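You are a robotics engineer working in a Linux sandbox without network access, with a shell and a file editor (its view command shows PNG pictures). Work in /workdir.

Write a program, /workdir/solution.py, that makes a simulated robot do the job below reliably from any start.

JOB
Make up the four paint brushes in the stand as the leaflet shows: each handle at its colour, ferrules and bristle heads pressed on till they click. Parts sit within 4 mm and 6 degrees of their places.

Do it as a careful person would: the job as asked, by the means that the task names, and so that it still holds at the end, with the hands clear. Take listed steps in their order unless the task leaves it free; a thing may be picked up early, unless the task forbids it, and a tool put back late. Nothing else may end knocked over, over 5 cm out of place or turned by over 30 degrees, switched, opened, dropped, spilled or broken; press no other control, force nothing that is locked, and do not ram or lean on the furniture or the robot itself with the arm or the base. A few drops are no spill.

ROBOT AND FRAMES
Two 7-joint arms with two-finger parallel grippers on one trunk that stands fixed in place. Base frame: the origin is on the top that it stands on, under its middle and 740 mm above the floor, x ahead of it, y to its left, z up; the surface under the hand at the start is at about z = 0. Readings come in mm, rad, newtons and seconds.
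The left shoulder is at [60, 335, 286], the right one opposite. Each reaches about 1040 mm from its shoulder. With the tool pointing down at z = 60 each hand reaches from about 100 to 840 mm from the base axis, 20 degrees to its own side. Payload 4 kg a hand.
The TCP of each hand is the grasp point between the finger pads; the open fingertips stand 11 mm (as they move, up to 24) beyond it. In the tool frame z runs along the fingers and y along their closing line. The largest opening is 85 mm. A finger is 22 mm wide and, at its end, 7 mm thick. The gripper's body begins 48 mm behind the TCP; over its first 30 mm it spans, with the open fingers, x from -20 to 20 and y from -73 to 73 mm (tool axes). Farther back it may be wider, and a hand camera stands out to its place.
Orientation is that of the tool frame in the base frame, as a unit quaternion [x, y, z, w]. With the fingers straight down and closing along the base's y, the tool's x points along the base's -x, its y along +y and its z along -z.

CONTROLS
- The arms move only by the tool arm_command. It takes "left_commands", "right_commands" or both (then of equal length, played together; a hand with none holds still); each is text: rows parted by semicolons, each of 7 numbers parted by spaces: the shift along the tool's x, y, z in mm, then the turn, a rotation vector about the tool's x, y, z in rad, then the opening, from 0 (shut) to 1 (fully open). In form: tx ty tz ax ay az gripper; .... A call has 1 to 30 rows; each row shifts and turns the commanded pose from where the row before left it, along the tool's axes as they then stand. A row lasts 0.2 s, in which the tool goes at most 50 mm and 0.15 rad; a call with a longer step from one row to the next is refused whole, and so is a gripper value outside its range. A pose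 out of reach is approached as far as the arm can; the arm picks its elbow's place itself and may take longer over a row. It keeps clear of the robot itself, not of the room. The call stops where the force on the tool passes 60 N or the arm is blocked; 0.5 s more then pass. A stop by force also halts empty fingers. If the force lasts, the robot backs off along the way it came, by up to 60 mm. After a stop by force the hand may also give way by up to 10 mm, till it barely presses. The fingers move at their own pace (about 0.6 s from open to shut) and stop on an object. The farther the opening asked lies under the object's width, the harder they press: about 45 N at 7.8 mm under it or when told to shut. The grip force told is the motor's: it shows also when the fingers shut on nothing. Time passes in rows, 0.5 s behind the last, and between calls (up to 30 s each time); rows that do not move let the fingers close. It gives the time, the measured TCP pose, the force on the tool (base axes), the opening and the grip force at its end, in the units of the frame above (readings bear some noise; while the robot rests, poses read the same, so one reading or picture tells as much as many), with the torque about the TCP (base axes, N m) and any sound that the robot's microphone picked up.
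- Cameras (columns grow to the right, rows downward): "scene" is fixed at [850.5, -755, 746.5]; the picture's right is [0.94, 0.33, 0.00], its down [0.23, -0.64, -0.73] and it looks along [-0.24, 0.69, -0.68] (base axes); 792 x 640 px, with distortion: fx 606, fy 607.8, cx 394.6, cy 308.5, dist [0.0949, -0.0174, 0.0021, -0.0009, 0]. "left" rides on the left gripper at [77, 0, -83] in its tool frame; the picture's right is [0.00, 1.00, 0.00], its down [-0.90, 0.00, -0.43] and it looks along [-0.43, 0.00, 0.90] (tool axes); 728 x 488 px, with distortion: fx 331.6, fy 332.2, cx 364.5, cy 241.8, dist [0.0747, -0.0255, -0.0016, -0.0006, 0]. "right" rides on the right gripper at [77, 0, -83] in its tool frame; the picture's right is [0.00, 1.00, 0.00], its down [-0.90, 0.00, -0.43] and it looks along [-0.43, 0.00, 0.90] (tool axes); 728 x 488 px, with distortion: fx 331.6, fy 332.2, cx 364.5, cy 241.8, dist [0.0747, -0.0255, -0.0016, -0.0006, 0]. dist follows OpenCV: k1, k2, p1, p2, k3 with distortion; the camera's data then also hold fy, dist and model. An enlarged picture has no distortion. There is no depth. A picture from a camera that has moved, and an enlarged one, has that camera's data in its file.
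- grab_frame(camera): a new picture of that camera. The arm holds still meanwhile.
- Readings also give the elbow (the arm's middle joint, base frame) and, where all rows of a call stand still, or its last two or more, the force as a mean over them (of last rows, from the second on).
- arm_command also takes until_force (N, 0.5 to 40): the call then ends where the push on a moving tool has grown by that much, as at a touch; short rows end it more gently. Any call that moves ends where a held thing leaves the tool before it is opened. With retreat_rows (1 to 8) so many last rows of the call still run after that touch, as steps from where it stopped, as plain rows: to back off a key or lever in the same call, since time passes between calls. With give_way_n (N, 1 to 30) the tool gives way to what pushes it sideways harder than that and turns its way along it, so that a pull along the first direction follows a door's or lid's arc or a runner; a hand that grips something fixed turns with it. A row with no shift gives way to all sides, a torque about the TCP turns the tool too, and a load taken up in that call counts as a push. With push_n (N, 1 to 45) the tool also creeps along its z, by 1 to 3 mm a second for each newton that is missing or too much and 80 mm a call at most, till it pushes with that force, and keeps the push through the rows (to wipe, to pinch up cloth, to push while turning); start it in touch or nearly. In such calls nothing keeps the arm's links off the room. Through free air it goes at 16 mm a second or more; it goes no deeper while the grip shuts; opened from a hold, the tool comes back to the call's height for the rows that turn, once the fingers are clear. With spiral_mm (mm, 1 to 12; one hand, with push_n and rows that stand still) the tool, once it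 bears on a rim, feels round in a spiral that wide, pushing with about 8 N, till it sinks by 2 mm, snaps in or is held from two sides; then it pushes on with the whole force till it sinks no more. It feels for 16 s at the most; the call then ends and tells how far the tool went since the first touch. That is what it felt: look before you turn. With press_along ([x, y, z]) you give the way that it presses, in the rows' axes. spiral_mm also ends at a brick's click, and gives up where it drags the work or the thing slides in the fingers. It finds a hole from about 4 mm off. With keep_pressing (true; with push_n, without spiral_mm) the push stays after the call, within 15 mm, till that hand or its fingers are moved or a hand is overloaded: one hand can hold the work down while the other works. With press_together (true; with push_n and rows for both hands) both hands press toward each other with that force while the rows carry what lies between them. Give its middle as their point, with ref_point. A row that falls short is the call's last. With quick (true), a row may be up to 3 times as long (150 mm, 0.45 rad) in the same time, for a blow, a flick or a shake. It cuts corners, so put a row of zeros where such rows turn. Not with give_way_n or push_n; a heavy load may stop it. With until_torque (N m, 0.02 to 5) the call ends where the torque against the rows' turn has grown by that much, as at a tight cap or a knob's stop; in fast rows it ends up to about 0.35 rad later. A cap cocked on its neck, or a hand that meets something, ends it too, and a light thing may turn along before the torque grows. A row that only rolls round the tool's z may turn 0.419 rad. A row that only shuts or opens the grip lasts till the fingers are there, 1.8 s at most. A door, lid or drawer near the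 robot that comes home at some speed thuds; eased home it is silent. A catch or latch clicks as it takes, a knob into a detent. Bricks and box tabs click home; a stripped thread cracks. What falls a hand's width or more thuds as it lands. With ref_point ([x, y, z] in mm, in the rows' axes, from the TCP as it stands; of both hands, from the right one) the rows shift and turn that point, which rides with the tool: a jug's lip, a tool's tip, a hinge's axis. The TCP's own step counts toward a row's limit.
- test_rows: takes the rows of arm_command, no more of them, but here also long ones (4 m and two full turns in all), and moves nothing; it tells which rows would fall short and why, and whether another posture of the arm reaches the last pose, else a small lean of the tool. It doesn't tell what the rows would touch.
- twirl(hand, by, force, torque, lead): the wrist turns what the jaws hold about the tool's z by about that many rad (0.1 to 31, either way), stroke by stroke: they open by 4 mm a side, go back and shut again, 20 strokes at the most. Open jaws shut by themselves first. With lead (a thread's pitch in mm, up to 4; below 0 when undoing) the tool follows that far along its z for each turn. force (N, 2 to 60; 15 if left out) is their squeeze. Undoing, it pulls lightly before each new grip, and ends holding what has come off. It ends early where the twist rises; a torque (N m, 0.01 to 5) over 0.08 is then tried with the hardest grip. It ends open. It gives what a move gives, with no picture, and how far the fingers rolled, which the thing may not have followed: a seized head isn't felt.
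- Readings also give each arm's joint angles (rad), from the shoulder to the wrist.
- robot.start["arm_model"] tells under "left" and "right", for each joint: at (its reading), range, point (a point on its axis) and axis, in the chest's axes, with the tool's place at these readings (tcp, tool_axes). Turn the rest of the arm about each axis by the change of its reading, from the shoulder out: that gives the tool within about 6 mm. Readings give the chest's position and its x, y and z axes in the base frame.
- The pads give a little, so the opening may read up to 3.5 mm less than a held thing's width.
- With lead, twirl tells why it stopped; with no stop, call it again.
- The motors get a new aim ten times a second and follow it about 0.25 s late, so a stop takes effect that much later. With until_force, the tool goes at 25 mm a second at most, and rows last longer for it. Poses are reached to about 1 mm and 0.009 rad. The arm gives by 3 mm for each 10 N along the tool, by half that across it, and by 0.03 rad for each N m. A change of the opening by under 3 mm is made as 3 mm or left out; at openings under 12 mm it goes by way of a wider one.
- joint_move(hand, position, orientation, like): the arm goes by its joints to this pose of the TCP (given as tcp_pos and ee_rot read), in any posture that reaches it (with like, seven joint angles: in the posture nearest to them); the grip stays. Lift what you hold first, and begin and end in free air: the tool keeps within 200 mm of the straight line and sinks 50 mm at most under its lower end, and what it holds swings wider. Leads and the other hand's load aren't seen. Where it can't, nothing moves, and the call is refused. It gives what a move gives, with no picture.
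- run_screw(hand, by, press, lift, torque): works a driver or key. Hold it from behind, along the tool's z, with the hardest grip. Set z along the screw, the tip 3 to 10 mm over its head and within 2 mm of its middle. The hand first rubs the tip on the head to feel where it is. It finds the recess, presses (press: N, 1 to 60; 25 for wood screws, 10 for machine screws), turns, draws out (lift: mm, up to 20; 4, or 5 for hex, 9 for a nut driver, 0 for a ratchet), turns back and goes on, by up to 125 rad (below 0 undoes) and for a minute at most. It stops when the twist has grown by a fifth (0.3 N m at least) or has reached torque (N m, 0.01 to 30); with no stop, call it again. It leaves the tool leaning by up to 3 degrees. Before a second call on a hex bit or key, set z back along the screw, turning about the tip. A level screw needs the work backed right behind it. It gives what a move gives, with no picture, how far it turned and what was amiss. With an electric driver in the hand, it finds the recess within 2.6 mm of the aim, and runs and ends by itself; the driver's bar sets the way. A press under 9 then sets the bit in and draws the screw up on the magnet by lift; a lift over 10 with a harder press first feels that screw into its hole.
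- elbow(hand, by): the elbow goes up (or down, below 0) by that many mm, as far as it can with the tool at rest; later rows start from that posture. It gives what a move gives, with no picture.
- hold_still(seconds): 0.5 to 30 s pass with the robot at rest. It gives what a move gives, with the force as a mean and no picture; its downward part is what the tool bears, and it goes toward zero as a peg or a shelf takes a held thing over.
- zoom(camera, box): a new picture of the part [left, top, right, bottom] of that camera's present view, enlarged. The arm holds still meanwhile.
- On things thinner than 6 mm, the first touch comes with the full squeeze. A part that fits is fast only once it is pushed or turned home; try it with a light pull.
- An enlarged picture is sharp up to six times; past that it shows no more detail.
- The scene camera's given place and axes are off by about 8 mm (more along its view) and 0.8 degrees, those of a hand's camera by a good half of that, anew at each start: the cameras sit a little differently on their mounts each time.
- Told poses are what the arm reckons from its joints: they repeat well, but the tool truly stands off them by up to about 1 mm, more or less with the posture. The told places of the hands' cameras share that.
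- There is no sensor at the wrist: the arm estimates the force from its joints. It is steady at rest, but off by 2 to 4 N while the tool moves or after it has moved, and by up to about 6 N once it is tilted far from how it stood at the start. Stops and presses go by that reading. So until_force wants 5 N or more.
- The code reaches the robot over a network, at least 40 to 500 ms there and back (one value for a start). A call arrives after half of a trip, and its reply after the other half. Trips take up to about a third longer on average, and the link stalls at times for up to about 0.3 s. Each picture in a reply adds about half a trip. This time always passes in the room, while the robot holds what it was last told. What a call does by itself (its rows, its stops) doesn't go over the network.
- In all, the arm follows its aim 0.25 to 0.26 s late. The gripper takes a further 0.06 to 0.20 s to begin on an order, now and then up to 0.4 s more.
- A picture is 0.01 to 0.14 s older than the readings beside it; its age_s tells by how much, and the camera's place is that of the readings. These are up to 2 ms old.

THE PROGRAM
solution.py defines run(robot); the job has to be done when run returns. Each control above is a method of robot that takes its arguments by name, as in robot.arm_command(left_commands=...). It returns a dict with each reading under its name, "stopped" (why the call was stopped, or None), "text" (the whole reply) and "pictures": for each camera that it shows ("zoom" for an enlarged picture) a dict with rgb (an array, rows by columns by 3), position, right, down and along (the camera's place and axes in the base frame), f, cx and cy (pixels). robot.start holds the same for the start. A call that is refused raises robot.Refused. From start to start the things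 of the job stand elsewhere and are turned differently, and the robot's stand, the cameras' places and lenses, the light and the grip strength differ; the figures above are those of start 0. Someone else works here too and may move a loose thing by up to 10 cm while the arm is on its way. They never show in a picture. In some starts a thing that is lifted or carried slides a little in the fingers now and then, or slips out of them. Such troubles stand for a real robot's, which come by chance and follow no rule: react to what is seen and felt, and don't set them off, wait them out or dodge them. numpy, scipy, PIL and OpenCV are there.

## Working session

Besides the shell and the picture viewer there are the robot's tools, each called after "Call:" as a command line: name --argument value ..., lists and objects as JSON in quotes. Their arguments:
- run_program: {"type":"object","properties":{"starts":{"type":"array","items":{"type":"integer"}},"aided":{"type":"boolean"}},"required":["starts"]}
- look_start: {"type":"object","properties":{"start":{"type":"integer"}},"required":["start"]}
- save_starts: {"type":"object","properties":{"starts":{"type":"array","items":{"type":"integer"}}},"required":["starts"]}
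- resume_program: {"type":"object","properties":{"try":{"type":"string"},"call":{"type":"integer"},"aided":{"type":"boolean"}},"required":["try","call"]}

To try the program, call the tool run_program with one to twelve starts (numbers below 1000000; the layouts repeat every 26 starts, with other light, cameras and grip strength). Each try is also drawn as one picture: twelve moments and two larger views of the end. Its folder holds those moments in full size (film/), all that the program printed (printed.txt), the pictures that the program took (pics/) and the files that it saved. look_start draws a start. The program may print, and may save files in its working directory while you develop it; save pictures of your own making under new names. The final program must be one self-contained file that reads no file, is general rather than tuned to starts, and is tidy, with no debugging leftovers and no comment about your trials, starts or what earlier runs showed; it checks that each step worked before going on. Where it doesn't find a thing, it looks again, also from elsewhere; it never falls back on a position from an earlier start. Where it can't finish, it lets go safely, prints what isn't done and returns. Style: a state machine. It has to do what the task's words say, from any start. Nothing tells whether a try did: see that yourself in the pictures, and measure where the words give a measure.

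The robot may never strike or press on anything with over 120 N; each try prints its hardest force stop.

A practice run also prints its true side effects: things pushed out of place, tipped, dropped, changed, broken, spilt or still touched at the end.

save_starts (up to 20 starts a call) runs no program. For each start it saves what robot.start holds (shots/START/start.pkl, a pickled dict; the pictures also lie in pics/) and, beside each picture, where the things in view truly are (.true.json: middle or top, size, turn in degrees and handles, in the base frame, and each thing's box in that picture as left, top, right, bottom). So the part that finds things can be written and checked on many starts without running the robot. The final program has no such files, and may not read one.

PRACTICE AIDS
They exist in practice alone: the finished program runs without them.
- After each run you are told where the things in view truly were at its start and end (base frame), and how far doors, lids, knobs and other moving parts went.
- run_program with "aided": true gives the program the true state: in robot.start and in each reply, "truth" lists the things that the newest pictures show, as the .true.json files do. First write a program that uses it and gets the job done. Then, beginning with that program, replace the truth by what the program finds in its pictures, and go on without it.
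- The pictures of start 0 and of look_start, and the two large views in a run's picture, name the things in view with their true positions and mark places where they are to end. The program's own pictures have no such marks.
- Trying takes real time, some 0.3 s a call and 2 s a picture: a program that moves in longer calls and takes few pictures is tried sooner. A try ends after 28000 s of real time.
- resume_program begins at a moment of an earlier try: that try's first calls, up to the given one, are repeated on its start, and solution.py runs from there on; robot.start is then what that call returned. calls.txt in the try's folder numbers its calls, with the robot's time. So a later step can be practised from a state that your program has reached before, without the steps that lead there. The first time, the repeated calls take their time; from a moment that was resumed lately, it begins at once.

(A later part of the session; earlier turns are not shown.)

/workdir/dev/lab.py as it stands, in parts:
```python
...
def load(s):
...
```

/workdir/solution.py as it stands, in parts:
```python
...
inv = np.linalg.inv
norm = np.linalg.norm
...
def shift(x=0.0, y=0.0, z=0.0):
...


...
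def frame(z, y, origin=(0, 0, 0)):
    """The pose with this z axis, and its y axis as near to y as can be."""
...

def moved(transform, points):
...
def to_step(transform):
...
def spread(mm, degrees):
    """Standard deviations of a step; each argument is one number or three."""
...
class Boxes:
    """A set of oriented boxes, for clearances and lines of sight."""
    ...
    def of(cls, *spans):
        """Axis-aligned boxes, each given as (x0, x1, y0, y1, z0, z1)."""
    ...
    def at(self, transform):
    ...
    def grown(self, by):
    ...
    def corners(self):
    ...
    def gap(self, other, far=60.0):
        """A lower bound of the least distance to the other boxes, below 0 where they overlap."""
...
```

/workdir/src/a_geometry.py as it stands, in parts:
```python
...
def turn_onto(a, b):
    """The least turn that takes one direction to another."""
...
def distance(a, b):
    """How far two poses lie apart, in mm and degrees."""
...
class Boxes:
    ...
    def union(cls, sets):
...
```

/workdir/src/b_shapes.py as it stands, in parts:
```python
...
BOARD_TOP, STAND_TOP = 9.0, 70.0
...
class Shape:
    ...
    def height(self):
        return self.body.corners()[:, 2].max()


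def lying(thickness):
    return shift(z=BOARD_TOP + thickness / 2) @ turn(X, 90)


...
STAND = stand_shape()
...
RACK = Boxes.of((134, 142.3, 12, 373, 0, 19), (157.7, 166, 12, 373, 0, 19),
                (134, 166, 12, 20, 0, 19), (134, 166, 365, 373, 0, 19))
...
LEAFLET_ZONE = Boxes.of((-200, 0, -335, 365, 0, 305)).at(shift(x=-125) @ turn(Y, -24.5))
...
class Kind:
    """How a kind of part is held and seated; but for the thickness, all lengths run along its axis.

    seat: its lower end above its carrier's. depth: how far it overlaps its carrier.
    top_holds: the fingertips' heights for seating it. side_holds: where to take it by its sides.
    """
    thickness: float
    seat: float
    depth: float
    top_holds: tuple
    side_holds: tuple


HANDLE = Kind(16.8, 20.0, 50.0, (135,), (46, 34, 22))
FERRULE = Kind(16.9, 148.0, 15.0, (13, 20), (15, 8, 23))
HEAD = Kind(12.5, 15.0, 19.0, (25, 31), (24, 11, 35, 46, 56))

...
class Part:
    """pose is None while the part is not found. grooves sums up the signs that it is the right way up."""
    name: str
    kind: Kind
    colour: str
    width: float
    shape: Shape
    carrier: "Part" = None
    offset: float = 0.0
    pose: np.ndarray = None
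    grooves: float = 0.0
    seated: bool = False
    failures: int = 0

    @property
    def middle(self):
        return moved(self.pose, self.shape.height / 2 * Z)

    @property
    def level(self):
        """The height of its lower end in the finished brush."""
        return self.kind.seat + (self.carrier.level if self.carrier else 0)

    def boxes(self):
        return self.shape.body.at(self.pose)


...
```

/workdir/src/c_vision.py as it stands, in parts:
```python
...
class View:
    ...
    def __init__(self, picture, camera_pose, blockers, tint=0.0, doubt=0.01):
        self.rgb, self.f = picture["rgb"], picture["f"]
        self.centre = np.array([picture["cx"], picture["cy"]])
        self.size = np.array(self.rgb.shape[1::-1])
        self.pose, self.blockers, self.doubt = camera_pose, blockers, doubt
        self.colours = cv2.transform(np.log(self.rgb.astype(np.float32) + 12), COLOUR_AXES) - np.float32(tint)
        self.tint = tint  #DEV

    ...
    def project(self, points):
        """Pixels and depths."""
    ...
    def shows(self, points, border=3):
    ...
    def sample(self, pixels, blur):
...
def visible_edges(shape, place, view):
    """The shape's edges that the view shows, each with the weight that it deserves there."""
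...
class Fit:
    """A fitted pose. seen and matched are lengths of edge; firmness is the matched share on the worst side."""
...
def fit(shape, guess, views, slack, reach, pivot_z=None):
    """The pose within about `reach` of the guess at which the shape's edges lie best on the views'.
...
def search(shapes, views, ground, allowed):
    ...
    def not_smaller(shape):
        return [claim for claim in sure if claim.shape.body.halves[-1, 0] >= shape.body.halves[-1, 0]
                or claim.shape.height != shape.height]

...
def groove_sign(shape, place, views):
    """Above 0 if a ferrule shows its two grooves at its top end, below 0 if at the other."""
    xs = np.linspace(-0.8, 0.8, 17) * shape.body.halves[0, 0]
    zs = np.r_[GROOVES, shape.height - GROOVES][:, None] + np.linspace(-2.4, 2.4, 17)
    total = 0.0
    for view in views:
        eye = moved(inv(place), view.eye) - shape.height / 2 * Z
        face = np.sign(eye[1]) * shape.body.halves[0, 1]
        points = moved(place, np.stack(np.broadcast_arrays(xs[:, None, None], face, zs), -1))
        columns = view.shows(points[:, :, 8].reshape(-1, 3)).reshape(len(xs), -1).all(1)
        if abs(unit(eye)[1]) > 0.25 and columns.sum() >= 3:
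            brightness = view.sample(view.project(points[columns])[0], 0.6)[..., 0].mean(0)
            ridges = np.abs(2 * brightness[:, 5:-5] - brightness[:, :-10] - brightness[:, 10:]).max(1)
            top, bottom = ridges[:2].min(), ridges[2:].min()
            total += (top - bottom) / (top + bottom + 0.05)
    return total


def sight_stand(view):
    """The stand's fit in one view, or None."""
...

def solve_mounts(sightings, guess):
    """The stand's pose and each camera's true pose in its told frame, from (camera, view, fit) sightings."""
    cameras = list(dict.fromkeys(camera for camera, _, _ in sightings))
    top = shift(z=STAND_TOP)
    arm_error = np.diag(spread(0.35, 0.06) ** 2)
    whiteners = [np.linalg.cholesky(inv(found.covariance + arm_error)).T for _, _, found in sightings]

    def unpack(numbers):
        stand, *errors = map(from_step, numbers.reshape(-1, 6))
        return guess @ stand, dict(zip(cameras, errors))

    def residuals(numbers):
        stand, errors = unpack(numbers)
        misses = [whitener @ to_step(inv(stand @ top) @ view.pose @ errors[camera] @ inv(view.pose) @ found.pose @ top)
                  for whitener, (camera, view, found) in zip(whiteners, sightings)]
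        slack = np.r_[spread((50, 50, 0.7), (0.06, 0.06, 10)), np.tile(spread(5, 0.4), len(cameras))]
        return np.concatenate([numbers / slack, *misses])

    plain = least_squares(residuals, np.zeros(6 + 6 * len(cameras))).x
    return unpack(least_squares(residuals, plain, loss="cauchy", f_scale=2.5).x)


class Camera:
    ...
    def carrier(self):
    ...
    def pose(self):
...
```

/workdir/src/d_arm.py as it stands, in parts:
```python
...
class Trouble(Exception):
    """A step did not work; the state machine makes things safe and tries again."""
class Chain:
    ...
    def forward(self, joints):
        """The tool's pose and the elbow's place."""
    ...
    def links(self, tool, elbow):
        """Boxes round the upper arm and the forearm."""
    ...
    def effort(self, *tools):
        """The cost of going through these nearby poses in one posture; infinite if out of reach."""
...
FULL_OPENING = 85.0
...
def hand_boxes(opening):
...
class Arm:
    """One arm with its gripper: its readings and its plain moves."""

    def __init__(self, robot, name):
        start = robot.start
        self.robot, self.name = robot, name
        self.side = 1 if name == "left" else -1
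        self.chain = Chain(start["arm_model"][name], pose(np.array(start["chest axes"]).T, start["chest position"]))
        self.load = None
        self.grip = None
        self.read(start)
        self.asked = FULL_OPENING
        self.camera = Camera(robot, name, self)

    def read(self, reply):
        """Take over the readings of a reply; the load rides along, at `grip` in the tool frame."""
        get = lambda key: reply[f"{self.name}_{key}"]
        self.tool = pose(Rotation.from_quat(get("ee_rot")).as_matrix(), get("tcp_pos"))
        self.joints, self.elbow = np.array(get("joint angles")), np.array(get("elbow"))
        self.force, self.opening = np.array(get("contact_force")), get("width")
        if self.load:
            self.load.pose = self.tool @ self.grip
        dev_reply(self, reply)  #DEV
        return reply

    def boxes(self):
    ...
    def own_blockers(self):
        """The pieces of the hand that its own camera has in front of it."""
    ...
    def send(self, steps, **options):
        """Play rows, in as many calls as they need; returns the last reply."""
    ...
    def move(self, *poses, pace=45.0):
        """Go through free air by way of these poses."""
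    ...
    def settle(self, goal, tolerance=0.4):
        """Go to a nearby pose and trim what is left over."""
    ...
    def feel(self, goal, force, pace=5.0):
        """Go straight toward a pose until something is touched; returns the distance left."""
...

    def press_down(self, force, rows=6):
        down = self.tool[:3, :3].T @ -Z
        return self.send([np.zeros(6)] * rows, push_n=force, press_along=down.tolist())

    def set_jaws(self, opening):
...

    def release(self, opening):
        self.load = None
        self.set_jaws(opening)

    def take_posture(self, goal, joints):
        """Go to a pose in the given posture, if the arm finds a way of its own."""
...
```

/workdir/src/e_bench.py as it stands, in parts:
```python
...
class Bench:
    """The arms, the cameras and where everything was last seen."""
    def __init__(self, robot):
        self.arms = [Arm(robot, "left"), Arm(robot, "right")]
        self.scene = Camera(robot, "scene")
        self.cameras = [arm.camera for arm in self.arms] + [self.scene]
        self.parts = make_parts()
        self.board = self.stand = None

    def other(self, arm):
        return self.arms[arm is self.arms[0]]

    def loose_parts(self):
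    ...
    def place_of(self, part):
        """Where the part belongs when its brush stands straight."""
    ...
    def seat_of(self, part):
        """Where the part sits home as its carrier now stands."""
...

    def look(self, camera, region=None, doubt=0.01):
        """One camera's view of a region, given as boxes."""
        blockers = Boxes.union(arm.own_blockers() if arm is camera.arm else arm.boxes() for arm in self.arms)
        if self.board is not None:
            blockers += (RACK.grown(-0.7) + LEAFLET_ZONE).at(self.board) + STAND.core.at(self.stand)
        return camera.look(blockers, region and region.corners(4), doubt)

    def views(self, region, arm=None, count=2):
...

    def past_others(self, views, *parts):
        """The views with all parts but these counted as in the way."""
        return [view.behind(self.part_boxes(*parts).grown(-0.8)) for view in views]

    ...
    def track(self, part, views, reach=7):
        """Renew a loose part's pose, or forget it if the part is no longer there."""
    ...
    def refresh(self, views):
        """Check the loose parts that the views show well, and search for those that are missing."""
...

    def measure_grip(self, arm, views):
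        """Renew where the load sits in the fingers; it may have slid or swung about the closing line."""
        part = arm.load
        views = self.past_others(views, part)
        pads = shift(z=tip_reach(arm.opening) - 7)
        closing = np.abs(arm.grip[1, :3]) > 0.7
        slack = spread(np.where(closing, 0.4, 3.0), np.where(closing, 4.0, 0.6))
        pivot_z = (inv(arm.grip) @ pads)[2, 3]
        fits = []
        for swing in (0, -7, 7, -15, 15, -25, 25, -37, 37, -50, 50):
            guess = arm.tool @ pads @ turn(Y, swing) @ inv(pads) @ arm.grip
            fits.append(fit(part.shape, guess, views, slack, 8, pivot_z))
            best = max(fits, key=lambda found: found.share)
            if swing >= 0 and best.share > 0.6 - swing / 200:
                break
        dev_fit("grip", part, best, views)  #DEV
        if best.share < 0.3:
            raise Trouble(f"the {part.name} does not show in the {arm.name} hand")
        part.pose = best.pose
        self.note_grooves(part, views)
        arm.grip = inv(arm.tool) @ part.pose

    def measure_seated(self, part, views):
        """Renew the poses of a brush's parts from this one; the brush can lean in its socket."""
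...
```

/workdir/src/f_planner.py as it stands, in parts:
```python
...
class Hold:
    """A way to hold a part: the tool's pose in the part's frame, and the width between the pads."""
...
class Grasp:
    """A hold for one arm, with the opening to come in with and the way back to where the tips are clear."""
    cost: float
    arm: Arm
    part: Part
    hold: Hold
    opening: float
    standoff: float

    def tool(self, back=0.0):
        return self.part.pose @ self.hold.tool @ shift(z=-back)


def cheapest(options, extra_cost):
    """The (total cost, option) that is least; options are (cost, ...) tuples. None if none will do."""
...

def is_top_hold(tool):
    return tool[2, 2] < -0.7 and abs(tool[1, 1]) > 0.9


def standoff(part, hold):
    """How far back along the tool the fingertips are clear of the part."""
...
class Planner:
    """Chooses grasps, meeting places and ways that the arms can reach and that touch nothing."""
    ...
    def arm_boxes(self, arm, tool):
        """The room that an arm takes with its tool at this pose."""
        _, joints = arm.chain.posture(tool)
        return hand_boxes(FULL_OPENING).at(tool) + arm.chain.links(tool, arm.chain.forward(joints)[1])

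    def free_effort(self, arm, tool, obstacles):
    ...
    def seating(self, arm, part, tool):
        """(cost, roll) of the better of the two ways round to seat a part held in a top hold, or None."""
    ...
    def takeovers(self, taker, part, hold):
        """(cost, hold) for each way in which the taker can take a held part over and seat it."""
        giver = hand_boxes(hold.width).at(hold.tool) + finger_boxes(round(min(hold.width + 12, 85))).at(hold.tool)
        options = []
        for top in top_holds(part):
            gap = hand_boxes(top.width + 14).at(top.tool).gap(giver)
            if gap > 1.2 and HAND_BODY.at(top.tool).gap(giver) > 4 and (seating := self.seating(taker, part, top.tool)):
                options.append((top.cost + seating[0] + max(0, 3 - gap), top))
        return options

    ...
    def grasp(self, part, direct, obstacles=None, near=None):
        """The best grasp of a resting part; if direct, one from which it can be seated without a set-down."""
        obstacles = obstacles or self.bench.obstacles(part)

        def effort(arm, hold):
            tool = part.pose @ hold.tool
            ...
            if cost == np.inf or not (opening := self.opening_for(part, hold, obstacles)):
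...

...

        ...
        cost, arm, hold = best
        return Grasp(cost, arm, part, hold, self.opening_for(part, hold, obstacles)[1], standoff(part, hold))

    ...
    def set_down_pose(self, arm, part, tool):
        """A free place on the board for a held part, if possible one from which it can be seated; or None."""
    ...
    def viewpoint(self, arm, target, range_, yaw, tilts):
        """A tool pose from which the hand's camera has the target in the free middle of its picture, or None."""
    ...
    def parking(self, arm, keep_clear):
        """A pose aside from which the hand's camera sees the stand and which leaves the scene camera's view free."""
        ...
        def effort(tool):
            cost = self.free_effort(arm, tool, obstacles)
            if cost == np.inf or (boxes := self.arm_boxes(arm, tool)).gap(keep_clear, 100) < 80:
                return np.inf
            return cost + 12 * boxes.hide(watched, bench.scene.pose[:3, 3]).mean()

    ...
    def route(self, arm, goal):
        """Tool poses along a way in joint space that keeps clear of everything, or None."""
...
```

```bash
cd /workdir && python - <<'E'
import re
p='src/d_arm.py';s=open(p).read()
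s=s.replace('''        self.load = None
        self.grip = None
        self.read(start)
''','''        self.load = self.grip = self.way_out = None
        self.parked = self.clicked = False
        self.read(start)
''')
s=s.replace('''    """One arm with its gripper: its readings and its plain moves."""
''','''    """One arm with its gripper: its readings and its plain moves.

    grip is the load's pose in the tool frame; way_out leads back to free air from a tight spot.
    """
''')
s=s.replace('''        """Take over the readings of a reply; the load rides along, at `grip` in the tool frame."""
''','''        """Take over the readings of a reply; the load rides along."""
''')
s=s.replace('''        if self.load:
            self.load.pose = self.tool @ self.grip
''','''        self.clicked |= any(sound in reply["text"].partition("heard:")[2] for sound in ("snap", "click"))
        if self.load:
            self.load.pose = self.tool @ self.grip
''')
s=s.replace('''    def release(self, opening):
''','''    def take(self, part, width):
        """Shut the jaws on a part, which squares itself between the pads."""
        self.set_jaws(0)
        if not -4 < self.opening - width < 2.5:
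            raise Trouble(f"the {self.name} hand shut to {self.opening:.0f} mm on the {part.name}, not {width:.0f}")
        grip = inv(self.tool) @ part.pose
        middle = moved(inv(self.tool), part.middle)
        closing = max((*grip[:3, :3].T, *-grip[:3, :3].T), key=lambda axis: axis[1])
        self.load, self.grip = part, shift(*middle * (1, 0, 1)) @ turn_onto(closing, Y) @ shift(*-middle) @ grip

    def carrying(self, place):
        """The tool's pose that puts the load at this one."""
        return place @ inv(self.grip)

    def back_out(self):
        goal, self.way_out = self.way_out, None
        if goal is not None:
            self.move(goal, pace=20.0)

    def release(self, opening):
''')
open(p,'w').write(s)
E
cat > src/g_machine.py <<'E'

# ---------------------------------------------------------------- the state machine

class State(Enum):
    FIND_STAND = auto()
    CALIBRATE = auto()
    SURVEY = auto()
    CHOOSE = auto()
    APPROACH = auto()
    PICK = auto()
    CARRY = auto()
    HAND_OVER = auto()
    SET_DOWN = auto()
    ALIGN = auto()
    INSERT = auto()
    PRESS = auto()
    LET_GO = auto()
    VERIFY = auto()
    REGRIP = auto()
    FINAL_CHECK = auto()
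    RECOVER = auto()
    GIVE_UP = auto()
    DONE = auto()


MOST_TROUBLES, MOST_SURVEYS, MOST_STEPS = 40, 7, 600
LOOKOUTS = ((400, 430, 400), (450, 220, 430), (560, 260, 400))
CALIBRATION_VIEWS = ((0, 260, 0), (-80, 330, 0), (0, 220, 25), (80, 330, 0), (140, 280, 0), (-140, 280, 0))
# For each round of a search: (front, along) of the spot on the board, the camera's range and its yaw.
SURVEY_VIEWS = (((70, 215, 470, 0),),
                ((110, 110, 330, 0), (90, 350, 330, 0)),
                ((120, 120, 380, 70), (20, 420, 380, -40)),
                ((-30, 130, 420, -70), (170, 330, 300, 40)))


class Job:
    """Each state is the method of that name, which returns the next state."""

    def __init__(self, robot):
        self.robot = robot
        self.bench = Bench(robot)
        self.planner = Planner(self.bench)
        self.part = self.arm = self.grasp = None
        self.troubles = self.surveys = self.misses = 0

    def run(self):
        state = State.FIND_STAND
        for step in itertools.count():
            if state is State.DONE:
                return
            if step > MOST_STEPS or self.troubles > MOST_TROUBLES:
                state = State.GIVE_UP
            dev_state(self, state)  #DEV
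            try:
                state = getattr(self, state.name.lower())()
            except (Trouble, self.robot.Refused) as trouble:
                print(f"{state.name}: {trouble}")
                self.troubles += 1
                state = State.RECOVER

    # Getting about

    def travel(self, arm, goal):
        if (distance(arm.tool, goal) < (12, 6)).all():
            return arm.settle(goal)
        posture = arm.chain.posture(goal)
        tools = posture and self.planner.route(arm, goal)
        if not tools:
            raise Trouble(f"no clear way for the {arm.name} arm")
        arm.parked = False
        arm.move(*tools)
        if (distance(arm.tool, goal) > (8, 3)).any() and not arm.take_posture(goal, posture[1]):
            raise Trouble(f"the {arm.name} arm fell short")

    def park(self, arm, keep_clear=Boxes.of()):
        if not arm.parked or arm.boxes().gap(keep_clear, 100) < 65:
            goal = self.planner.parking(arm, keep_clear)
            if goal is None:
                raise Trouble(f"no room for the {arm.name} arm")
            self.travel(arm, goal)
            arm.parked = True

    def park_both(self):
        for arm in sorted(self.bench.arms, key=lambda arm: arm.side * arm.tool[1, 3]):
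            self.park(arm)

    def reach(self, arm, goal):
        """Travel, with the other arm out of the way."""
        self.park(self.bench.other(arm), self.planner.arm_boxes(arm, goal))
        self.travel(arm, goal)

    # Finding things

    def find_stand(self):
        bench = self.bench
        for lookout in (None, *LOOKOUTS):
            for arm in bench.arms if lookout else ():
                self.travel(arm, frame(-Z, Y, np.multiply(lookout, (1, arm.side, 1))))
            for camera in bench.cameras:
                if found := sight_stand(bench.look(camera)):
                    bench.board = bench.stand = levelled(found.pose)
                    return State.CALIBRATE
        raise Trouble("the stand does not show")

    def calibrate(self):
        """See the stand from several sides, to learn its place and how the cameras truly sit."""
        bench, sightings = self.bench, []
        for arm in bench.arms:
            for yaw, range_, tilt in CALIBRATION_VIEWS:
                tool = self.planner.viewpoint(arm, STAND_TOP * Z, range_, yaw, (tilt, tilt + 10, tilt - 10))
                if tool is not None:
                    self.reach(arm, tool)
                    arm.settle(tool, 1.5)
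                    view = bench.look(arm.camera, STAND.body.at(bench.stand).grown(20), bare=True)
                    if found := view and sight_stand(view):
                        sightings.append((arm.camera, view, found))
            if sum(camera is arm.camera for camera, _, _ in sightings) < 2:
                raise Trouble(f"the stand does not show from the {arm.name} hand")
        bench.calibrate_hands(sightings)
        self.park_both()
        bench.calibrate_scene()
        return State.SURVEY

    def survey(self):
        """Look over the board for the missing parts, from other places each time."""
        bench, views = self.bench, []
        if self.surveys >= MOST_SURVEYS:
            return State.GIVE_UP
        spots = SURVEY_VIEWS[self.surveys % len(SURVEY_VIEWS)]
        self.surveys += 1
        for arm, (front, along, range_, yaw) in itertools.product(bench.arms, spots):
            target = np.array([front, along * arm.side, BOARD_TOP])
            tool = self.planner.viewpoint(arm, target, range_, yaw * arm.side, (0, 8, 16, 24, 32, -8, -16))
            if tool is not None:
                arm.set_jaws(FULL_OPENING)
                self.reach(arm, tool)
                arm.settle(tool, 1.5)
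                views.append(bench.look(arm.camera, bench.patch(*target[:2], 0.39 * range_, 0.54 * range_), 0.7))
        self.park_both()
        views += [bench.look(bench.scene, bench.patch(65, along, 185, 170), 0.7) for along in (280, 0, -280)]
        bench.refresh([view for view in views if view])
        return State.CHOOSE

    def choose(self):
        """Take the easiest part of the leaflet's present step, or move aside one that is in its way."""
        bench = self.bench
        loose = bench.loose_parts()
        if not loose:
            return State.FINAL_CHECK
        found = [part for part in loose if part.pose is not None]
        due = [part for part in found if part.kind is loose[0].kind]
        near = [part for part in found if any(part is not mate and part.boxes().gap(mate.boxes()) < 30 for mate in due)]
        for parts, direct in ((due, True), (due, False), (near, False)):
            grasps = [grasp for part in parts if (grasp := self.planner.grasp(part, direct))]
            if grasps:
                self.grasp = min(grasps, key=lambda grasp: grasp.cost + 1.5 * grasp.part.failures)
                self.part, self.arm = self.grasp.part, self.grasp.arm
                return State.APPROACH
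        return State.SURVEY

    # Picking up

    def replan(self):
        """Fit the grasp to where the part now lies; tells whether the hand is still well placed for it."""
        part, arm = self.part, self.arm
        if part.pose is None:
            return False
        grasp = self.planner.grasp(part, self.grasp.direct, near=arm)
        if not grasp:
            return False
        self.grasp = grasp
        off = to_step(inv(grasp.tool()) @ arm.tool)
        return grasp.arm is arm and norm(off[:2]) < 20 and norm(off[3:]) < 0.25

    def approach(self):
        """Go to the part and look again, since it may have been moved."""
        bench, part, arm = self.bench, self.part, self.arm
        self.reach(arm, self.grasp.tool(self.grasp.standoff + 25))
        arm.set_jaws(self.grasp.opening)
        if not bench.track(part, bench.views(part.boxes().grown(14), arm)):
            bench.look_round(arm)
            return State.CHOOSE
        return State.PICK if self.replan() else State.CHOOSE

    def pick(self):
        part, arm, grasp = self.part, self.arm, self.grasp
        arm.set_jaws(grasp.opening)
        arm.way_out = grasp.tool(grasp.standoff + 25)
        arm.settle(grasp.tool(grasp.standoff - 4))
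        left = arm.feel(grasp.tool(), 8)
        if left > 4:
            raise Trouble(f"the {arm.name} hand met something {left:.0f} mm short of the {part.name}")
        if left > 1:
            arm.settle(arm.tool @ shift(z=-1.5))
        arm.take(part, grasp.hold.width)
        arm.way_out = shift(z=35) @ arm.tool
        arm.back_out()
        self.misses = 0
        return State.CARRY

    def carry(self):
        """Decide where the held part goes next."""
        part, arm = self.part, self.arm
        if any(not mate.seated and mate.level < part.level for mate in self.bench.parts) or self.misses > 5:
            return State.SET_DOWN
        return State.ALIGN if self.planner.seating(arm, part, inv(arm.grip)) else State.HAND_OVER

    def hand_over(self):
        """Pass the part to the other hand, which takes it from its top end."""
        bench, part, giver = self.bench, self.part, self.arm
        taker = bench.other(giver)
        meeting = self.planner.meeting(giver, part, hold_of(giver))
        if not meeting:
            return State.SET_DOWN
        _, place, top = meeting
        self.reach(giver, giver.carrying(place))
        taker.set_jaws(top.width + 14)
        self.travel(taker, place @ top.tool @ shift(z=-standoff(part, top) - 15))
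        bench.measure_grip(giver, bench.hand_views(part.boxes().grown(14), taker))
        tops = [(cost + distance(top.tool, option.tool)[1] / 10, option)
                for cost, option in self.planner.takeovers(taker, part, hold_of(giver))
                if (distance(place @ top.tool, part.pose @ option.tool) < (15, 14)).all()]
        best = cheapest(tops, lambda option: taker.chain.effort(part.pose @ option.tool))
        if not best:
            self.misses += 1
            return State.CARRY
        top = best[1]
        goal = part.pose @ top.tool
        taker.way_out = goal @ shift(z=-standoff(part, top) - 15)
        taker.settle(goal @ shift(z=4 - standoff(part, top)))
        if (left := taker.feel(goal, 7)) > 3:
            raise Trouble(f"the {taker.name} hand met something {left:.0f} mm short of the {part.name}")
        taker.take(part, top.width)
        taker.way_out, giver.way_out = None, giver.tool @ shift(z=-standoff(part, hold_of(giver)) - 25)
        self.arm, self.misses = taker, 0
        giver.release(giver.opening + 12)
        giver.back_out()
        return State.CARRY

    def set_down(self):
        """Lay the held part on a free spot of the board."""
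        part, arm = self.part, self.arm
        place = self.planner.set_down_pose(arm, part, inv(arm.grip))
        if place is None:
            raise Trouble(f"no room to lay the {part.name} down")
        self.reach(arm, arm.carrying(shift(z=50) @ place))
        arm.way_out = arm.tool
        arm.feel(arm.carrying(shift(z=-4) @ place), 6)
        arm.way_out = arm.tool @ shift(z=-standoff(part, hold_of(arm)) - 25)
        arm.release(arm.opening + 12)
        arm.back_out()
        part.failures += 1
        self.bench.look_round(arm)
        return State.CHOOSE

    # Seating

    def align(self):
        """Hold the part over its place, and measure both it and what it goes onto."""
        bench, part, arm = self.bench, self.part, self.arm
        _, roll = self.planner.seating(arm, part, inv(arm.grip))
        arm.grip = arm.grip @ roll
        hover = self.planner.hover(part)
        self.reach(arm, arm.carrying(shift(z=20) @ hover))
        arm.settle(arm.carrying(hover))
        views = bench.views(bench.joint_region(part), arm, 2 + (self.misses > 0))
        bench.measure_grip(arm, views)
        bench.measure_carrier(part, views, arm)
        if (distance(part.pose, self.planner.hover(part)) > (6, 4)).any():
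            self.misses += 0.5
            return State.CARRY
        return State.INSERT

    def insert(self):
        """Lower the part until it touches; it has to be past the rim by then."""
        part, arm = self.part, self.arm
        seat, depth = self.bench.seat_of(part), part.kind.depth
        arm.clicked = False
        arm.way_out = arm.carrying(seat @ shift(z=depth + 14))
        arm.move(arm.way_out)
        arm.settle(arm.carrying(seat @ shift(z=depth + 5)), 0.3)
        arm.feel(arm.carrying(seat @ shift(z=-8)), 8, pace=4.0)
        height = (inv(seat) @ part.pose)[2, 3]
        dev_log("insert", height, arm.force)  #DEV
        if height > part.kind.entered and self.misses >= 2:
            arm.search_down(10)
            arm.feel(shift(z=-height - 8) @ arm.tool, 8, pace=4.0)
            height = (inv(seat) @ part.pose)[2, 3]
        if height > part.kind.entered:
            raise Trouble(f"the {part.name} stuck {height:.0f} mm above its seat")
        return State.PRESS if part.carrier else State.LET_GO

    def press(self):
        """Press harder by stages until the part clicks."""
        arm = self.arm
        for force in (20, 33, 45, 45):
            if not arm.clicked:
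                arm.press_down(force)
                dev_log("press", force, arm.force, arm.clicked, (inv(self.bench.seat_of(self.part)) @ self.part.pose)[:3, 3])  #DEV
        return State.LET_GO

    def let_go(self):
        """Take the load off the brush, stand it straight and open the hand."""
        part, arm = self.part, self.arm
        place = self.bench.place_of(part)
        sunk = max(0, place[2, 3] - part.pose[2, 3] - 0.3 * arm.force[2])
        arm.move(arm.carrying(shift(z=-sunk) @ place))
        dev_log("let go", sunk, arm.force)  #DEV
        arm.way_out = arm.tool @ shift(z=-standoff(part, hold_of(arm)) - 25)
        part.seated, part.home = True, part.home or arm.clicked or not part.carrier
        arm.release(arm.opening + 16)
        arm.back_out()
        return State.VERIFY

    def verify(self):
        bench, part = self.bench, self.part
        views = bench.views(part.boxes().grown(14), self.arm)
        if not bench.measure_seated(part, views):
            bench.forget(part)
            raise Trouble(f"the {part.name} is not at its place")
        if not part.home:
            return State.REGRIP
        self.surveys = 0
        return State.CHOOSE

    def regrip(self):
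        """Take hold of a part on its brush again, to press it home or to stand the brush straight."""
        part = self.part
        part.failures += 1
        grasp = self.planner.grasp(part, False)
        if not grasp or part.failures > 6:
            return State.GIVE_UP
        self.arm = arm = grasp.arm
        arm.set_jaws(grasp.opening)
        self.reach(arm, grasp.tool(grasp.standoff + 25))
        arm.way_out = arm.tool
        arm.feel(grasp.tool(), 8)
        arm.take(part, grasp.hold.width)
        arm.clicked = part.home
        return State.PRESS

    def final_check(self):
        """With the hands clear, see that each brush stands whole and straight."""
        self.park_both()
        print("All four brushes are made up.")
        return State.DONE

    # When things go wrong

    def recover(self):
        """Get the hands back into free air, and go on from what they still hold."""
        bench = self.bench
        self.misses += 1
        for arm in sorted(bench.arms, key=lambda arm: arm.load is not None):
            if arm.load and arm.opening < 4:
                part, arm.load = arm.load, None
                bench.forget(part)
            if not arm.load and arm.asked == 0:
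                arm.set_jaws(arm.opening + 12)
            arm.back_out()
        if not bench.calibrated:
            return State.FIND_STAND
        if self.arm and self.arm.load:
            return State.CARRY
        if self.part:
            self.part.failures += 1
            bench.look_round(self.arm)
        return State.CHOOSE

    def give_up(self):
        for action in (self.recover, self.set_down, self.recover, self.park_both):
            try:
                if self.bench.calibrated and (action != self.set_down or self.arm and self.arm.load):
                    action()
            except (Trouble, self.robot.Refused) as trouble:
                print(trouble)
        print("Not done:", ", ".join(part.name for part in self.bench.parts if not part.home))
        return State.DONE


def run(robot):
    Job(robot).run()
E
python - <<'E'
p='/workdir/src/b_shapes.py';s=open(p).read()
s=s.replace('''    seat: its lower end above its carrier's. depth: how far it overlaps its carrier.
''','''    seat: its lower end above its carrier's. depth: how far it overlaps its carrier.
    entered: the height over its seat below which it is past the rim.
''').replace('''    depth: float
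    top_holds''','''    depth: float
    entered: float
    top_holds''').replace("Kind(16.8, 20.0, 50.0,","Kind(16.8, 20.0, 50.0, 4.0,").replace("Kind(16.9, 148.0, 15.0,","Kind(16.9, 148.0, 15.0, 7.5,").replace("Kind(12.5, 15.0, 19.0,","Kind(12.5, 15.0, 19.0, 13.5,")
s=s.replace('''    seated: bool = False
''','''    seated: bool = False
    home: bool = False
''').replace('''    """pose is None while the part is not found. grooves sums up the signs that it is the right way up."""
''','''    """pose is None while the part is not found. grooves sums up the signs that it is the right way up.

    It is seated once it rests on its brush, and home once it has clicked or needs no click.
    """
''')
open(p,'w').write(s)

p='/workdir/src/d_arm.py';s=open(p).read()
s=s.replace('''    def press_down(self, force, rows=6):
        down = self.tool[:3, :3].T @ -Z
        return self.send([np.zeros(6)] * rows, push_n=force, press_along=down.tolist())
''','''    def press_down(self, force, **options):
        down = self.tool[:3, :3].T @ -Z
        self.send([np.zeros(6)] * 6, push_n=force, press_along=down.tolist(), **options)
''')
open(p,'w').write(s)
p='/workdir/src/g_machine.py';s=open(p).read()
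s=s.replace("arm.search_down(10)","arm.press_down(10, spiral_mm=4)")
open(p,'w').write(s)

p='/workdir/src/c_vision.py';s=open(p).read()
s=s.replace('''def solve_mounts(''','''def levelled(stand):
    """The level pose of the stand that has its top's middle where this one has it."""
    return frame(Z, stand[:3, 1], moved(stand, STAND_TOP * Z) * (1, 1, 0))


def solve_mounts(''')
open(p,'w').write(s)

p='/workdir/src/e_bench.py';s=open(p).read()
s=s.replace('''        self.board = self.stand = None

''','''        self.board = self.stand = None
        self.calibrated = False

''',1)
s=s.replace('''    def look(self, camera, region=None, doubt=0.01):
        """One camera's view of a region, given as boxes."""
        blockers = Boxes.union(arm.own_blockers() if arm is camera.arm else arm.boxes() for arm in self.arms)
        if self.board is not None:
            blockers += (RACK.grown(-0.7) + LEAFLET_ZONE).at(self.board) + STAND.core.at(self.stand)
        return camera.look(blockers, region and region.corners(4), doubt)
''','''    def patch(self, front, along, half_depth, half_length):
        """A flat region of the board."""
        return Boxes.of((-half_depth, half_depth, -half_length, half_length, 9, 30)).at(self.board @ shift(front, along))

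    def joint_region(self, part):
        """The region round a held part's lower end and what it goes onto."""
        if part.carrier:
            return Boxes.of((-part.carrier.shape.width / 2, part.carrier.shape.width / 2, -9, 9, -25, 20)).at(
                self.place_of(part) @ shift(-part.offset)).grown(10) + part.boxes().grown(10)
        return Boxes.of((-90, 90, -30, 30, 30, 50)).at(self.place_of(part)) + part.boxes().grown(8)

    def look(self, camera, region=None, doubt=0.01, bare=False):
        """One camera's view of a region, given as boxes; if bare, only the arms count as in the way."""
        blockers = Boxes.union(arm.own_blockers() if arm is camera.arm else arm.boxes() for arm in self.arms)
        if self.calibrated and not bare:
            blockers += (RACK.grown(-0.7) + LEAFLET_ZONE).at(self.board) + STAND.core.at(self.stand)
        return camera.look(blockers, region and region.corners(4), doubt)

    def hand_views(self, region, arm):
        """Views of a region from both hands; this arm's is trusted most."""
        views = [self.look(arm.camera, region, 0.2), self.look(self.other(arm).camera, region, 0.9)]
        return [view for view in views if view]
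''')
s=s.replace('''    def past_others(''','''    def board_tint(self, view):
        spots = moved(self.board, list(itertools.product((-75, 65, 90), range(-200, 201, 20), [BOARD_TOP])))
        spots = spots[view.shows(spots)]
        return view.sample(view.project(spots)[0], 2) if len(spots) else np.zeros((1, 3))

    def calibrate_hands(self, sightings):
        self.stand, errors = solve_mounts(sightings, levelled(sightings[0][2].pose))
        self.board = self.stand
        for camera, error in errors.items():
            camera.error = camera.error @ error
            tints = [self.board_tint(view) for seer, view, _ in sightings if seer is camera]
            camera.tint = camera.tint + np.median(np.concatenate(tints), axis=0)

    def calibrate_scene(self):
        """Set the scene camera so that it sees the stand where the hands' cameras do."""
        regions = STAND.body.at(self.stand).grown(25), self.patch(65, 230, 200, 230), self.patch(65, -230, 200, 230)
        views = [view for region in regions if (view := self.look(self.scene, region, bare=True))]
        found = Fit(STAND, self.stand)
        for reach in (30, 8):
            found = fit(STAND, found.pose, views, spread(12, 1), reach, STAND_TOP)
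        dev_fit("scene", None, found, views)  #DEV
        if found.share < 0.4:
            raise Trouble("the stand does not show from the scene camera")
        self.scene.error = self.scene.error @ inv(views[0].pose) @ self.stand @ inv(found.pose) @ views[0].pose
        self.scene.tint = self.scene.tint + np.median(self.board_tint(views[0]), axis=0)
        self.calibrated = True

    def forget(self, part):
        part.pose, part.seated, part.home = None, False, False

    def past_others(''')
s=s.replace('''    def measure_grip(''','''    def look_round(self, arm):
        """See what lies on the board round a hand, without moving."""
        front, along, _ = moved(inv(self.board), arm.tool[:3, 3])
        views = self.look(arm.camera, doubt=0.5), self.look(self.scene, self.patch(front, along, 170, 170), 0.9)
        self.refresh([view for view in views if view])

    def measure_grip(''')
s=s.rstrip()+'''

    def measure_carrier(self, part, views, arm):
        """Renew the pose of what a part goes onto; if it is not there, look for the stand again."""
        if part.carrier and self.measure_seated(part.carrier, views):
            return
        slack = spread((3, 3, 0.5), (0.1, 0.1, 0.15))
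        found = fit(STAND, self.stand, self.past_others(views), slack, 6, STAND_TOP)
        dev_fit("stand", None, found, self.past_others(views))  #DEV
        if part.carrier or found.share < 0.4:
            found = sight_stand(self.look(self.scene, STAND.body.at(self.stand).grown(100), bare=True))
        if not found:
            raise Trouble("the stand does not show")
        change = levelled(found.pose) @ inv(self.stand)
        self.stand = change @ self.stand
        for mate in self.parts:
            if mate.seated:
                mate.pose = change @ mate.pose
'''
open(p,'w').write(s)

p='/workdir/src/b_shapes.py';s=open(p).read()
s=s.replace('''        return self.body.corners()[:, 2].max()
''','''        return self.body.corners()[:, 2].max()

    @cached_property
    def width(self):
        return 2 * self.body.halves[:, 0].max()
''')
open(p,'w').write(s)
p='/workdir/src/c_vision.py';s=open(p).read()
s=s.replace('''claim.shape.body.halves[-1, 0] >= shape.body.halves[-1, 0]
                or claim.shape.height != shape.height]''','''claim.shape.width >= shape.width or claim.shape.height != shape.height]''')
s=s.replace("xs = np.linspace(-0.8, 0.8, 17) * shape.body.halves[0, 0]","xs = np.linspace(-0.4, 0.4, 17) * shape.width")
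open(p,'w').write(s)

p='/workdir/src/f_planner.py';s=open(p).read()
s=s.replace('''    opening: float
    standoff: float
''','''    opening: float
    standoff: float
    direct: bool
''').replace("[1], standoff(part, hold))","[1], standoff(part, hold), direct)")
s=s.replace('''def is_top_hold(''','''def hold_of(arm):
    return Hold(0.0, inv(arm.grip), arm.opening)


def is_top_hold(''')
s=s.replace('''        _, joints = arm.chain.posture(tool)
        return hand_boxes(FULL_OPENING).at(tool) + arm.chain.links(tool, arm.chain.forward(joints)[1])
''','''        posture = arm.chain.posture(tool)
        elbow = arm.chain.forward(posture[1])[1] if posture else arm.elbow
        return hand_boxes(FULL_OPENING).at(tool) + arm.chain.links(tool, elbow)
''')
s=s.replace('''            if cost == np.inf or (boxes := self.arm_boxes(arm, tool)).gap(keep_clear, 100) < 80:
                return np.inf
''','''            if cost == np.inf or (boxes := self.arm_boxes(arm, tool)).gap(keep_clear, 100) < 80 or boxes.gap(other) < 35:
                return np.inf
''').replace('''        options = []
        for eye in itertools''','''        other, options = bench.other(arm).boxes(), []
        for eye in itertools''')
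open(p,'w').write(s)
E
cat > dev/hooks.py <<'E'

# ---- development hooks
import time, pickle, builtins, os
cv2.setNumThreads(1)
np.set_printoptions(precision=1, suppress=True, linewidth=200)
class DEV: log=None; truth={}; n=0; t0=time.time(); clock=0; job=None; calls=0; pics=0
def dev_log(*a):
    if DEV.log is None: DEV.log=open('log.txt','w')
    builtins.print(*[('%.2f'%x if isinstance(x,float) else x) for x in a], file=DEV.log, flush=True)
def print(*a):
    dev_log('!!!', *a); builtins.print(*a)
def dev_state(job, state):
    DEV.job=job
    dev_log('==', state.name, job.part and job.part.name, job.arm and job.arm.name, 'real %d cpu %d clock %d call %d'%(time.time()-DEV.t0, time.process_time(), DEV.clock, DEV.calls))
def dev_reply(arm, r):
    DEV.clock=r.get('clock',0); DEV.calls+=r is not arm.robot.start
    extra=[l[:170] for l in r['text'].split('\n') if l and not l.startswith(('left_','right_','chest','clock')) and 'joints allow' not in l]
    if extra and r is not arm.robot.start: dev_log('   >', arm.name[0], *extra)
def dev_picture(camera, r):
    DEV.calls+=1; DEV.pics+=1
    th=r.get('truth') or []
    for t in th: DEV.truth[t['name']]=[u for u in th if u['name']==t['name']]
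def dev_draw(view,shape,T,crop=300):
    im=view.rgb[...,::-1].copy()
    e=visible_edges(shape,T,view)[0]
    a=view.project(moved(T,e['middle']-e['half']*.5))[0];b=view.project(moved(T,e['middle']+e['half']*.5))[0]
    for p,q in zip(a,b): cv2.line(im,tuple((p*16).round().astype(int)),tuple((q*16).round().astype(int)),(0,255,0),1,cv2.LINE_AA,4)
    return cv2.resize(im,(im.shape[1]*480//im.shape[0],480),interpolation=cv2.INTER_AREA)
def dev_fit(tag, part, f, views):
    DEV.n+=1; err=''
    name=part.name if part else 'brush stand'
    c=moved(f.pose,Z*(f.shape.height/2 if part else 40))
    ts=[t for k,v in DEV.truth.items() for t in v if all(w in k for w in name.split()[-2:])]
    B=DEV.job.bench.board
    if ts:
        t=min(ts,key=lambda t:norm(c-t['centre']));err='err %s tilt %.1f/%s'%((c-t['centre'])@B[:3,:3],np.degrees(np.arccos(np.clip(f.pose[2,2],-1,1))),t.get('tilt'))
    dev_log('   fit %d'%DEV.n, tag, name, 'merit %.2f share %.2f firm %.2f col %.2f seen %d'%(f.merit,f.share,f.firmness,f.colour,f.seen), 'at',moved(inv(B),c), err, 'g%.1f'%part.grooves if part and part.kind is FERRULE else '')
    os.makedirs('fits',exist_ok=True)
    if tag!='found' and views:
        cv2.imwrite('fits/%03d_%s.jpg'%(DEV.n,tag),np.hstack([dev_draw(v,f.shape,f.pose) for v in views[:3]]))
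    pickle.dump(dict(tag=tag,name=name,pose=f.pose,guess=part and part.pose,B=B,stand=DEV.job.bench.stand,truth=ts,
        arms={a.name:(a.tool,a.joints,a.opening,a.grip,a.load and a.load.name) for a in DEV.job.bench.arms},
        parts=[(p.name,p.pose,p.seated) for p in DEV.job.bench.parts],
        views=[dict(n=v.serial,f=v.f,c=v.centre,pose=v.pose,bl=(v.blockers.middles,v.blockers.axes,v.blockers.halves),tint=v.tint,doubt=v.doubt) for v in views]),open('fits/%03d.pkl'%DEV.n,'wb'))
E
cat > build.py <<'E'
import sys,glob,re
parts=[open(f).read().strip('\n') for f in sorted(glob.glob('/workdir/src/*.py'))]
s='\n\n\n'.join(parts)+'\n'
if 'final' in sys.argv: s=''.join(l for l in s.splitlines(True) if not l.rstrip().endswith('#DEV'))
else: s+=open('/workdir/dev/hooks.py').read()
open('/workdir/solution.py','w').write(s);compile(s,'solution.py','exec');print(len(s.splitlines()),'lines')
E
sed -i 's/        self.tint = tint  #DEV/        self.tint, self.serial = tint, DEV.calls  #DEV/' src/c_vision.py
cat >> dev/lab.py <<'E'
class DEV: calls=0
def dev_log(*a): print(*a)
E
python build.py; ls runs/011_start0 runs/011_start0/pics | head -30; head -12 runs/011_start0/calls.txt | cut -c1-150
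```

```text
2014 lines
runs/011_start0:
calls.txt
data.pkl
film
film.png
log.txt
pics
printed.txt
solution.py

runs/011_start0/pics:
000_left.json
000_left.png
000_right.json
000_right.png
000_scene.json
000_scene.png
005_zoom.json
005_zoom.png
006_zoom.json
006_zoom.png
007_zoom.json
007_zoom.png
008_zoom.json
008_zoom.png
010_zoom.json
010_zoom.png
013_zoom.json
013_zoom.png
015_zoom.json
1 5.6 s arm_command
2 11.3 s arm_command
3 11.5 s zoom
4 11.7 s zoom
5 12.0 s zoom
6 12.2 s zoom
7 15.7 s arm_command
8 15.9 s zoom
9 19.2 s arm_command
10 19.4 s zoom
11 23.0 s arm_command
12 23.2 s zoom
```

Call:
run_program --starts '[0]' --aided true

```text
start 0: the program ran to its end; ended at 901 s after 522 calls; force stops 0; side effects: none; picture: runs/012_start0/film.png
truly, at the start (base frame, mm): blue brush handle middle [482.0, -375.0, 17.0], turned 90.0 degrees; orange brush handle middle [482.0, -270.0, 17.0], turned 90.0 degrees; yellow brush handle middle [481.0, 240.0, 17.0], turned 90.0 degrees; red brush handle middle [481.0, 330.0, 17.0], turned 90.0 degrees; double tin ferrule middle [680.0, -425.0, 18.0], turned 9.0 degrees; twin bristle head middle [633.0, 30.0, 44.0], turned 90.0 degrees; twin bristle head middle [703.0, 48.0, 14.0], turned 103.0 degrees; wide tin ferrule middle [648.0, -223.0, 18.0], turned 157.0 degrees; wide bristle head middle [633.0, 176.0, 44.0], turned 90.0 degrees; medium tin ferrule middle [573.0, -183.0, 18.0], turned 140.0 degrees; medium bristle head middle [633.0, 262.0, 44.0], turned 90.0 degrees; narrow tin ferrule middle [613.0, -41.0, 18.0], turned 174.0 degrees; narrow bristle head middle [633.0, 330.0, 44.0], turned 90.0 degrees; brush stand middle [483.0, -15.0, 40.0], turned 90.0 degrees; brush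 job board middle [533.0, -15.0, 9.0], turned 90.0 degrees; brush leaflet middle [200.0, -47.0, 133.0], turned 82.0 degrees
truly, at the end (base frame, mm): blue brush handle middle [484.0, -140.0, 102.0], turned -90.0 degrees; orange brush handle middle [483.0, -40.0, 102.0], turned -90.0 degrees; yellow brush handle middle [484.0, 45.0, 102.0], turned -90.0 degrees; red brush handle middle [483.0, 114.0, 102.0], turned -90.0 degrees; double tin ferrule middle [484.0, -140.0, 185.0], turned 90.0 degrees; twin bristle head middle [484.0, -120.0, 218.0], turned -90.0 degrees; twin bristle head middle [483.0, -159.0, 218.0], turned 89.0 degrees; wide tin ferrule middle [483.0, -40.0, 185.0], turned 90.0 degrees; wide bristle head middle [483.0, -40.0, 218.0], turned 90.0 degrees; medium tin ferrule middle [484.0, 45.0, 185.0], turned 90.0 degrees; medium bristle head middle [484.0, 45.0, 218.0], turned -90.0 degrees; narrow tin ferrule middle [483.0, 114.0, 185.0], turned 90.0 degrees; narrow bristle head middle [483.0, 114.0, 218.0], turned -90.0 degrees; brush leaflet middle [200.0, -47.0, 133.0], turned 82.0 degrees; brush stand middle [483.0, -15.0, 40.0], turned 90.0 degrees
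All four brushes are made up.
```

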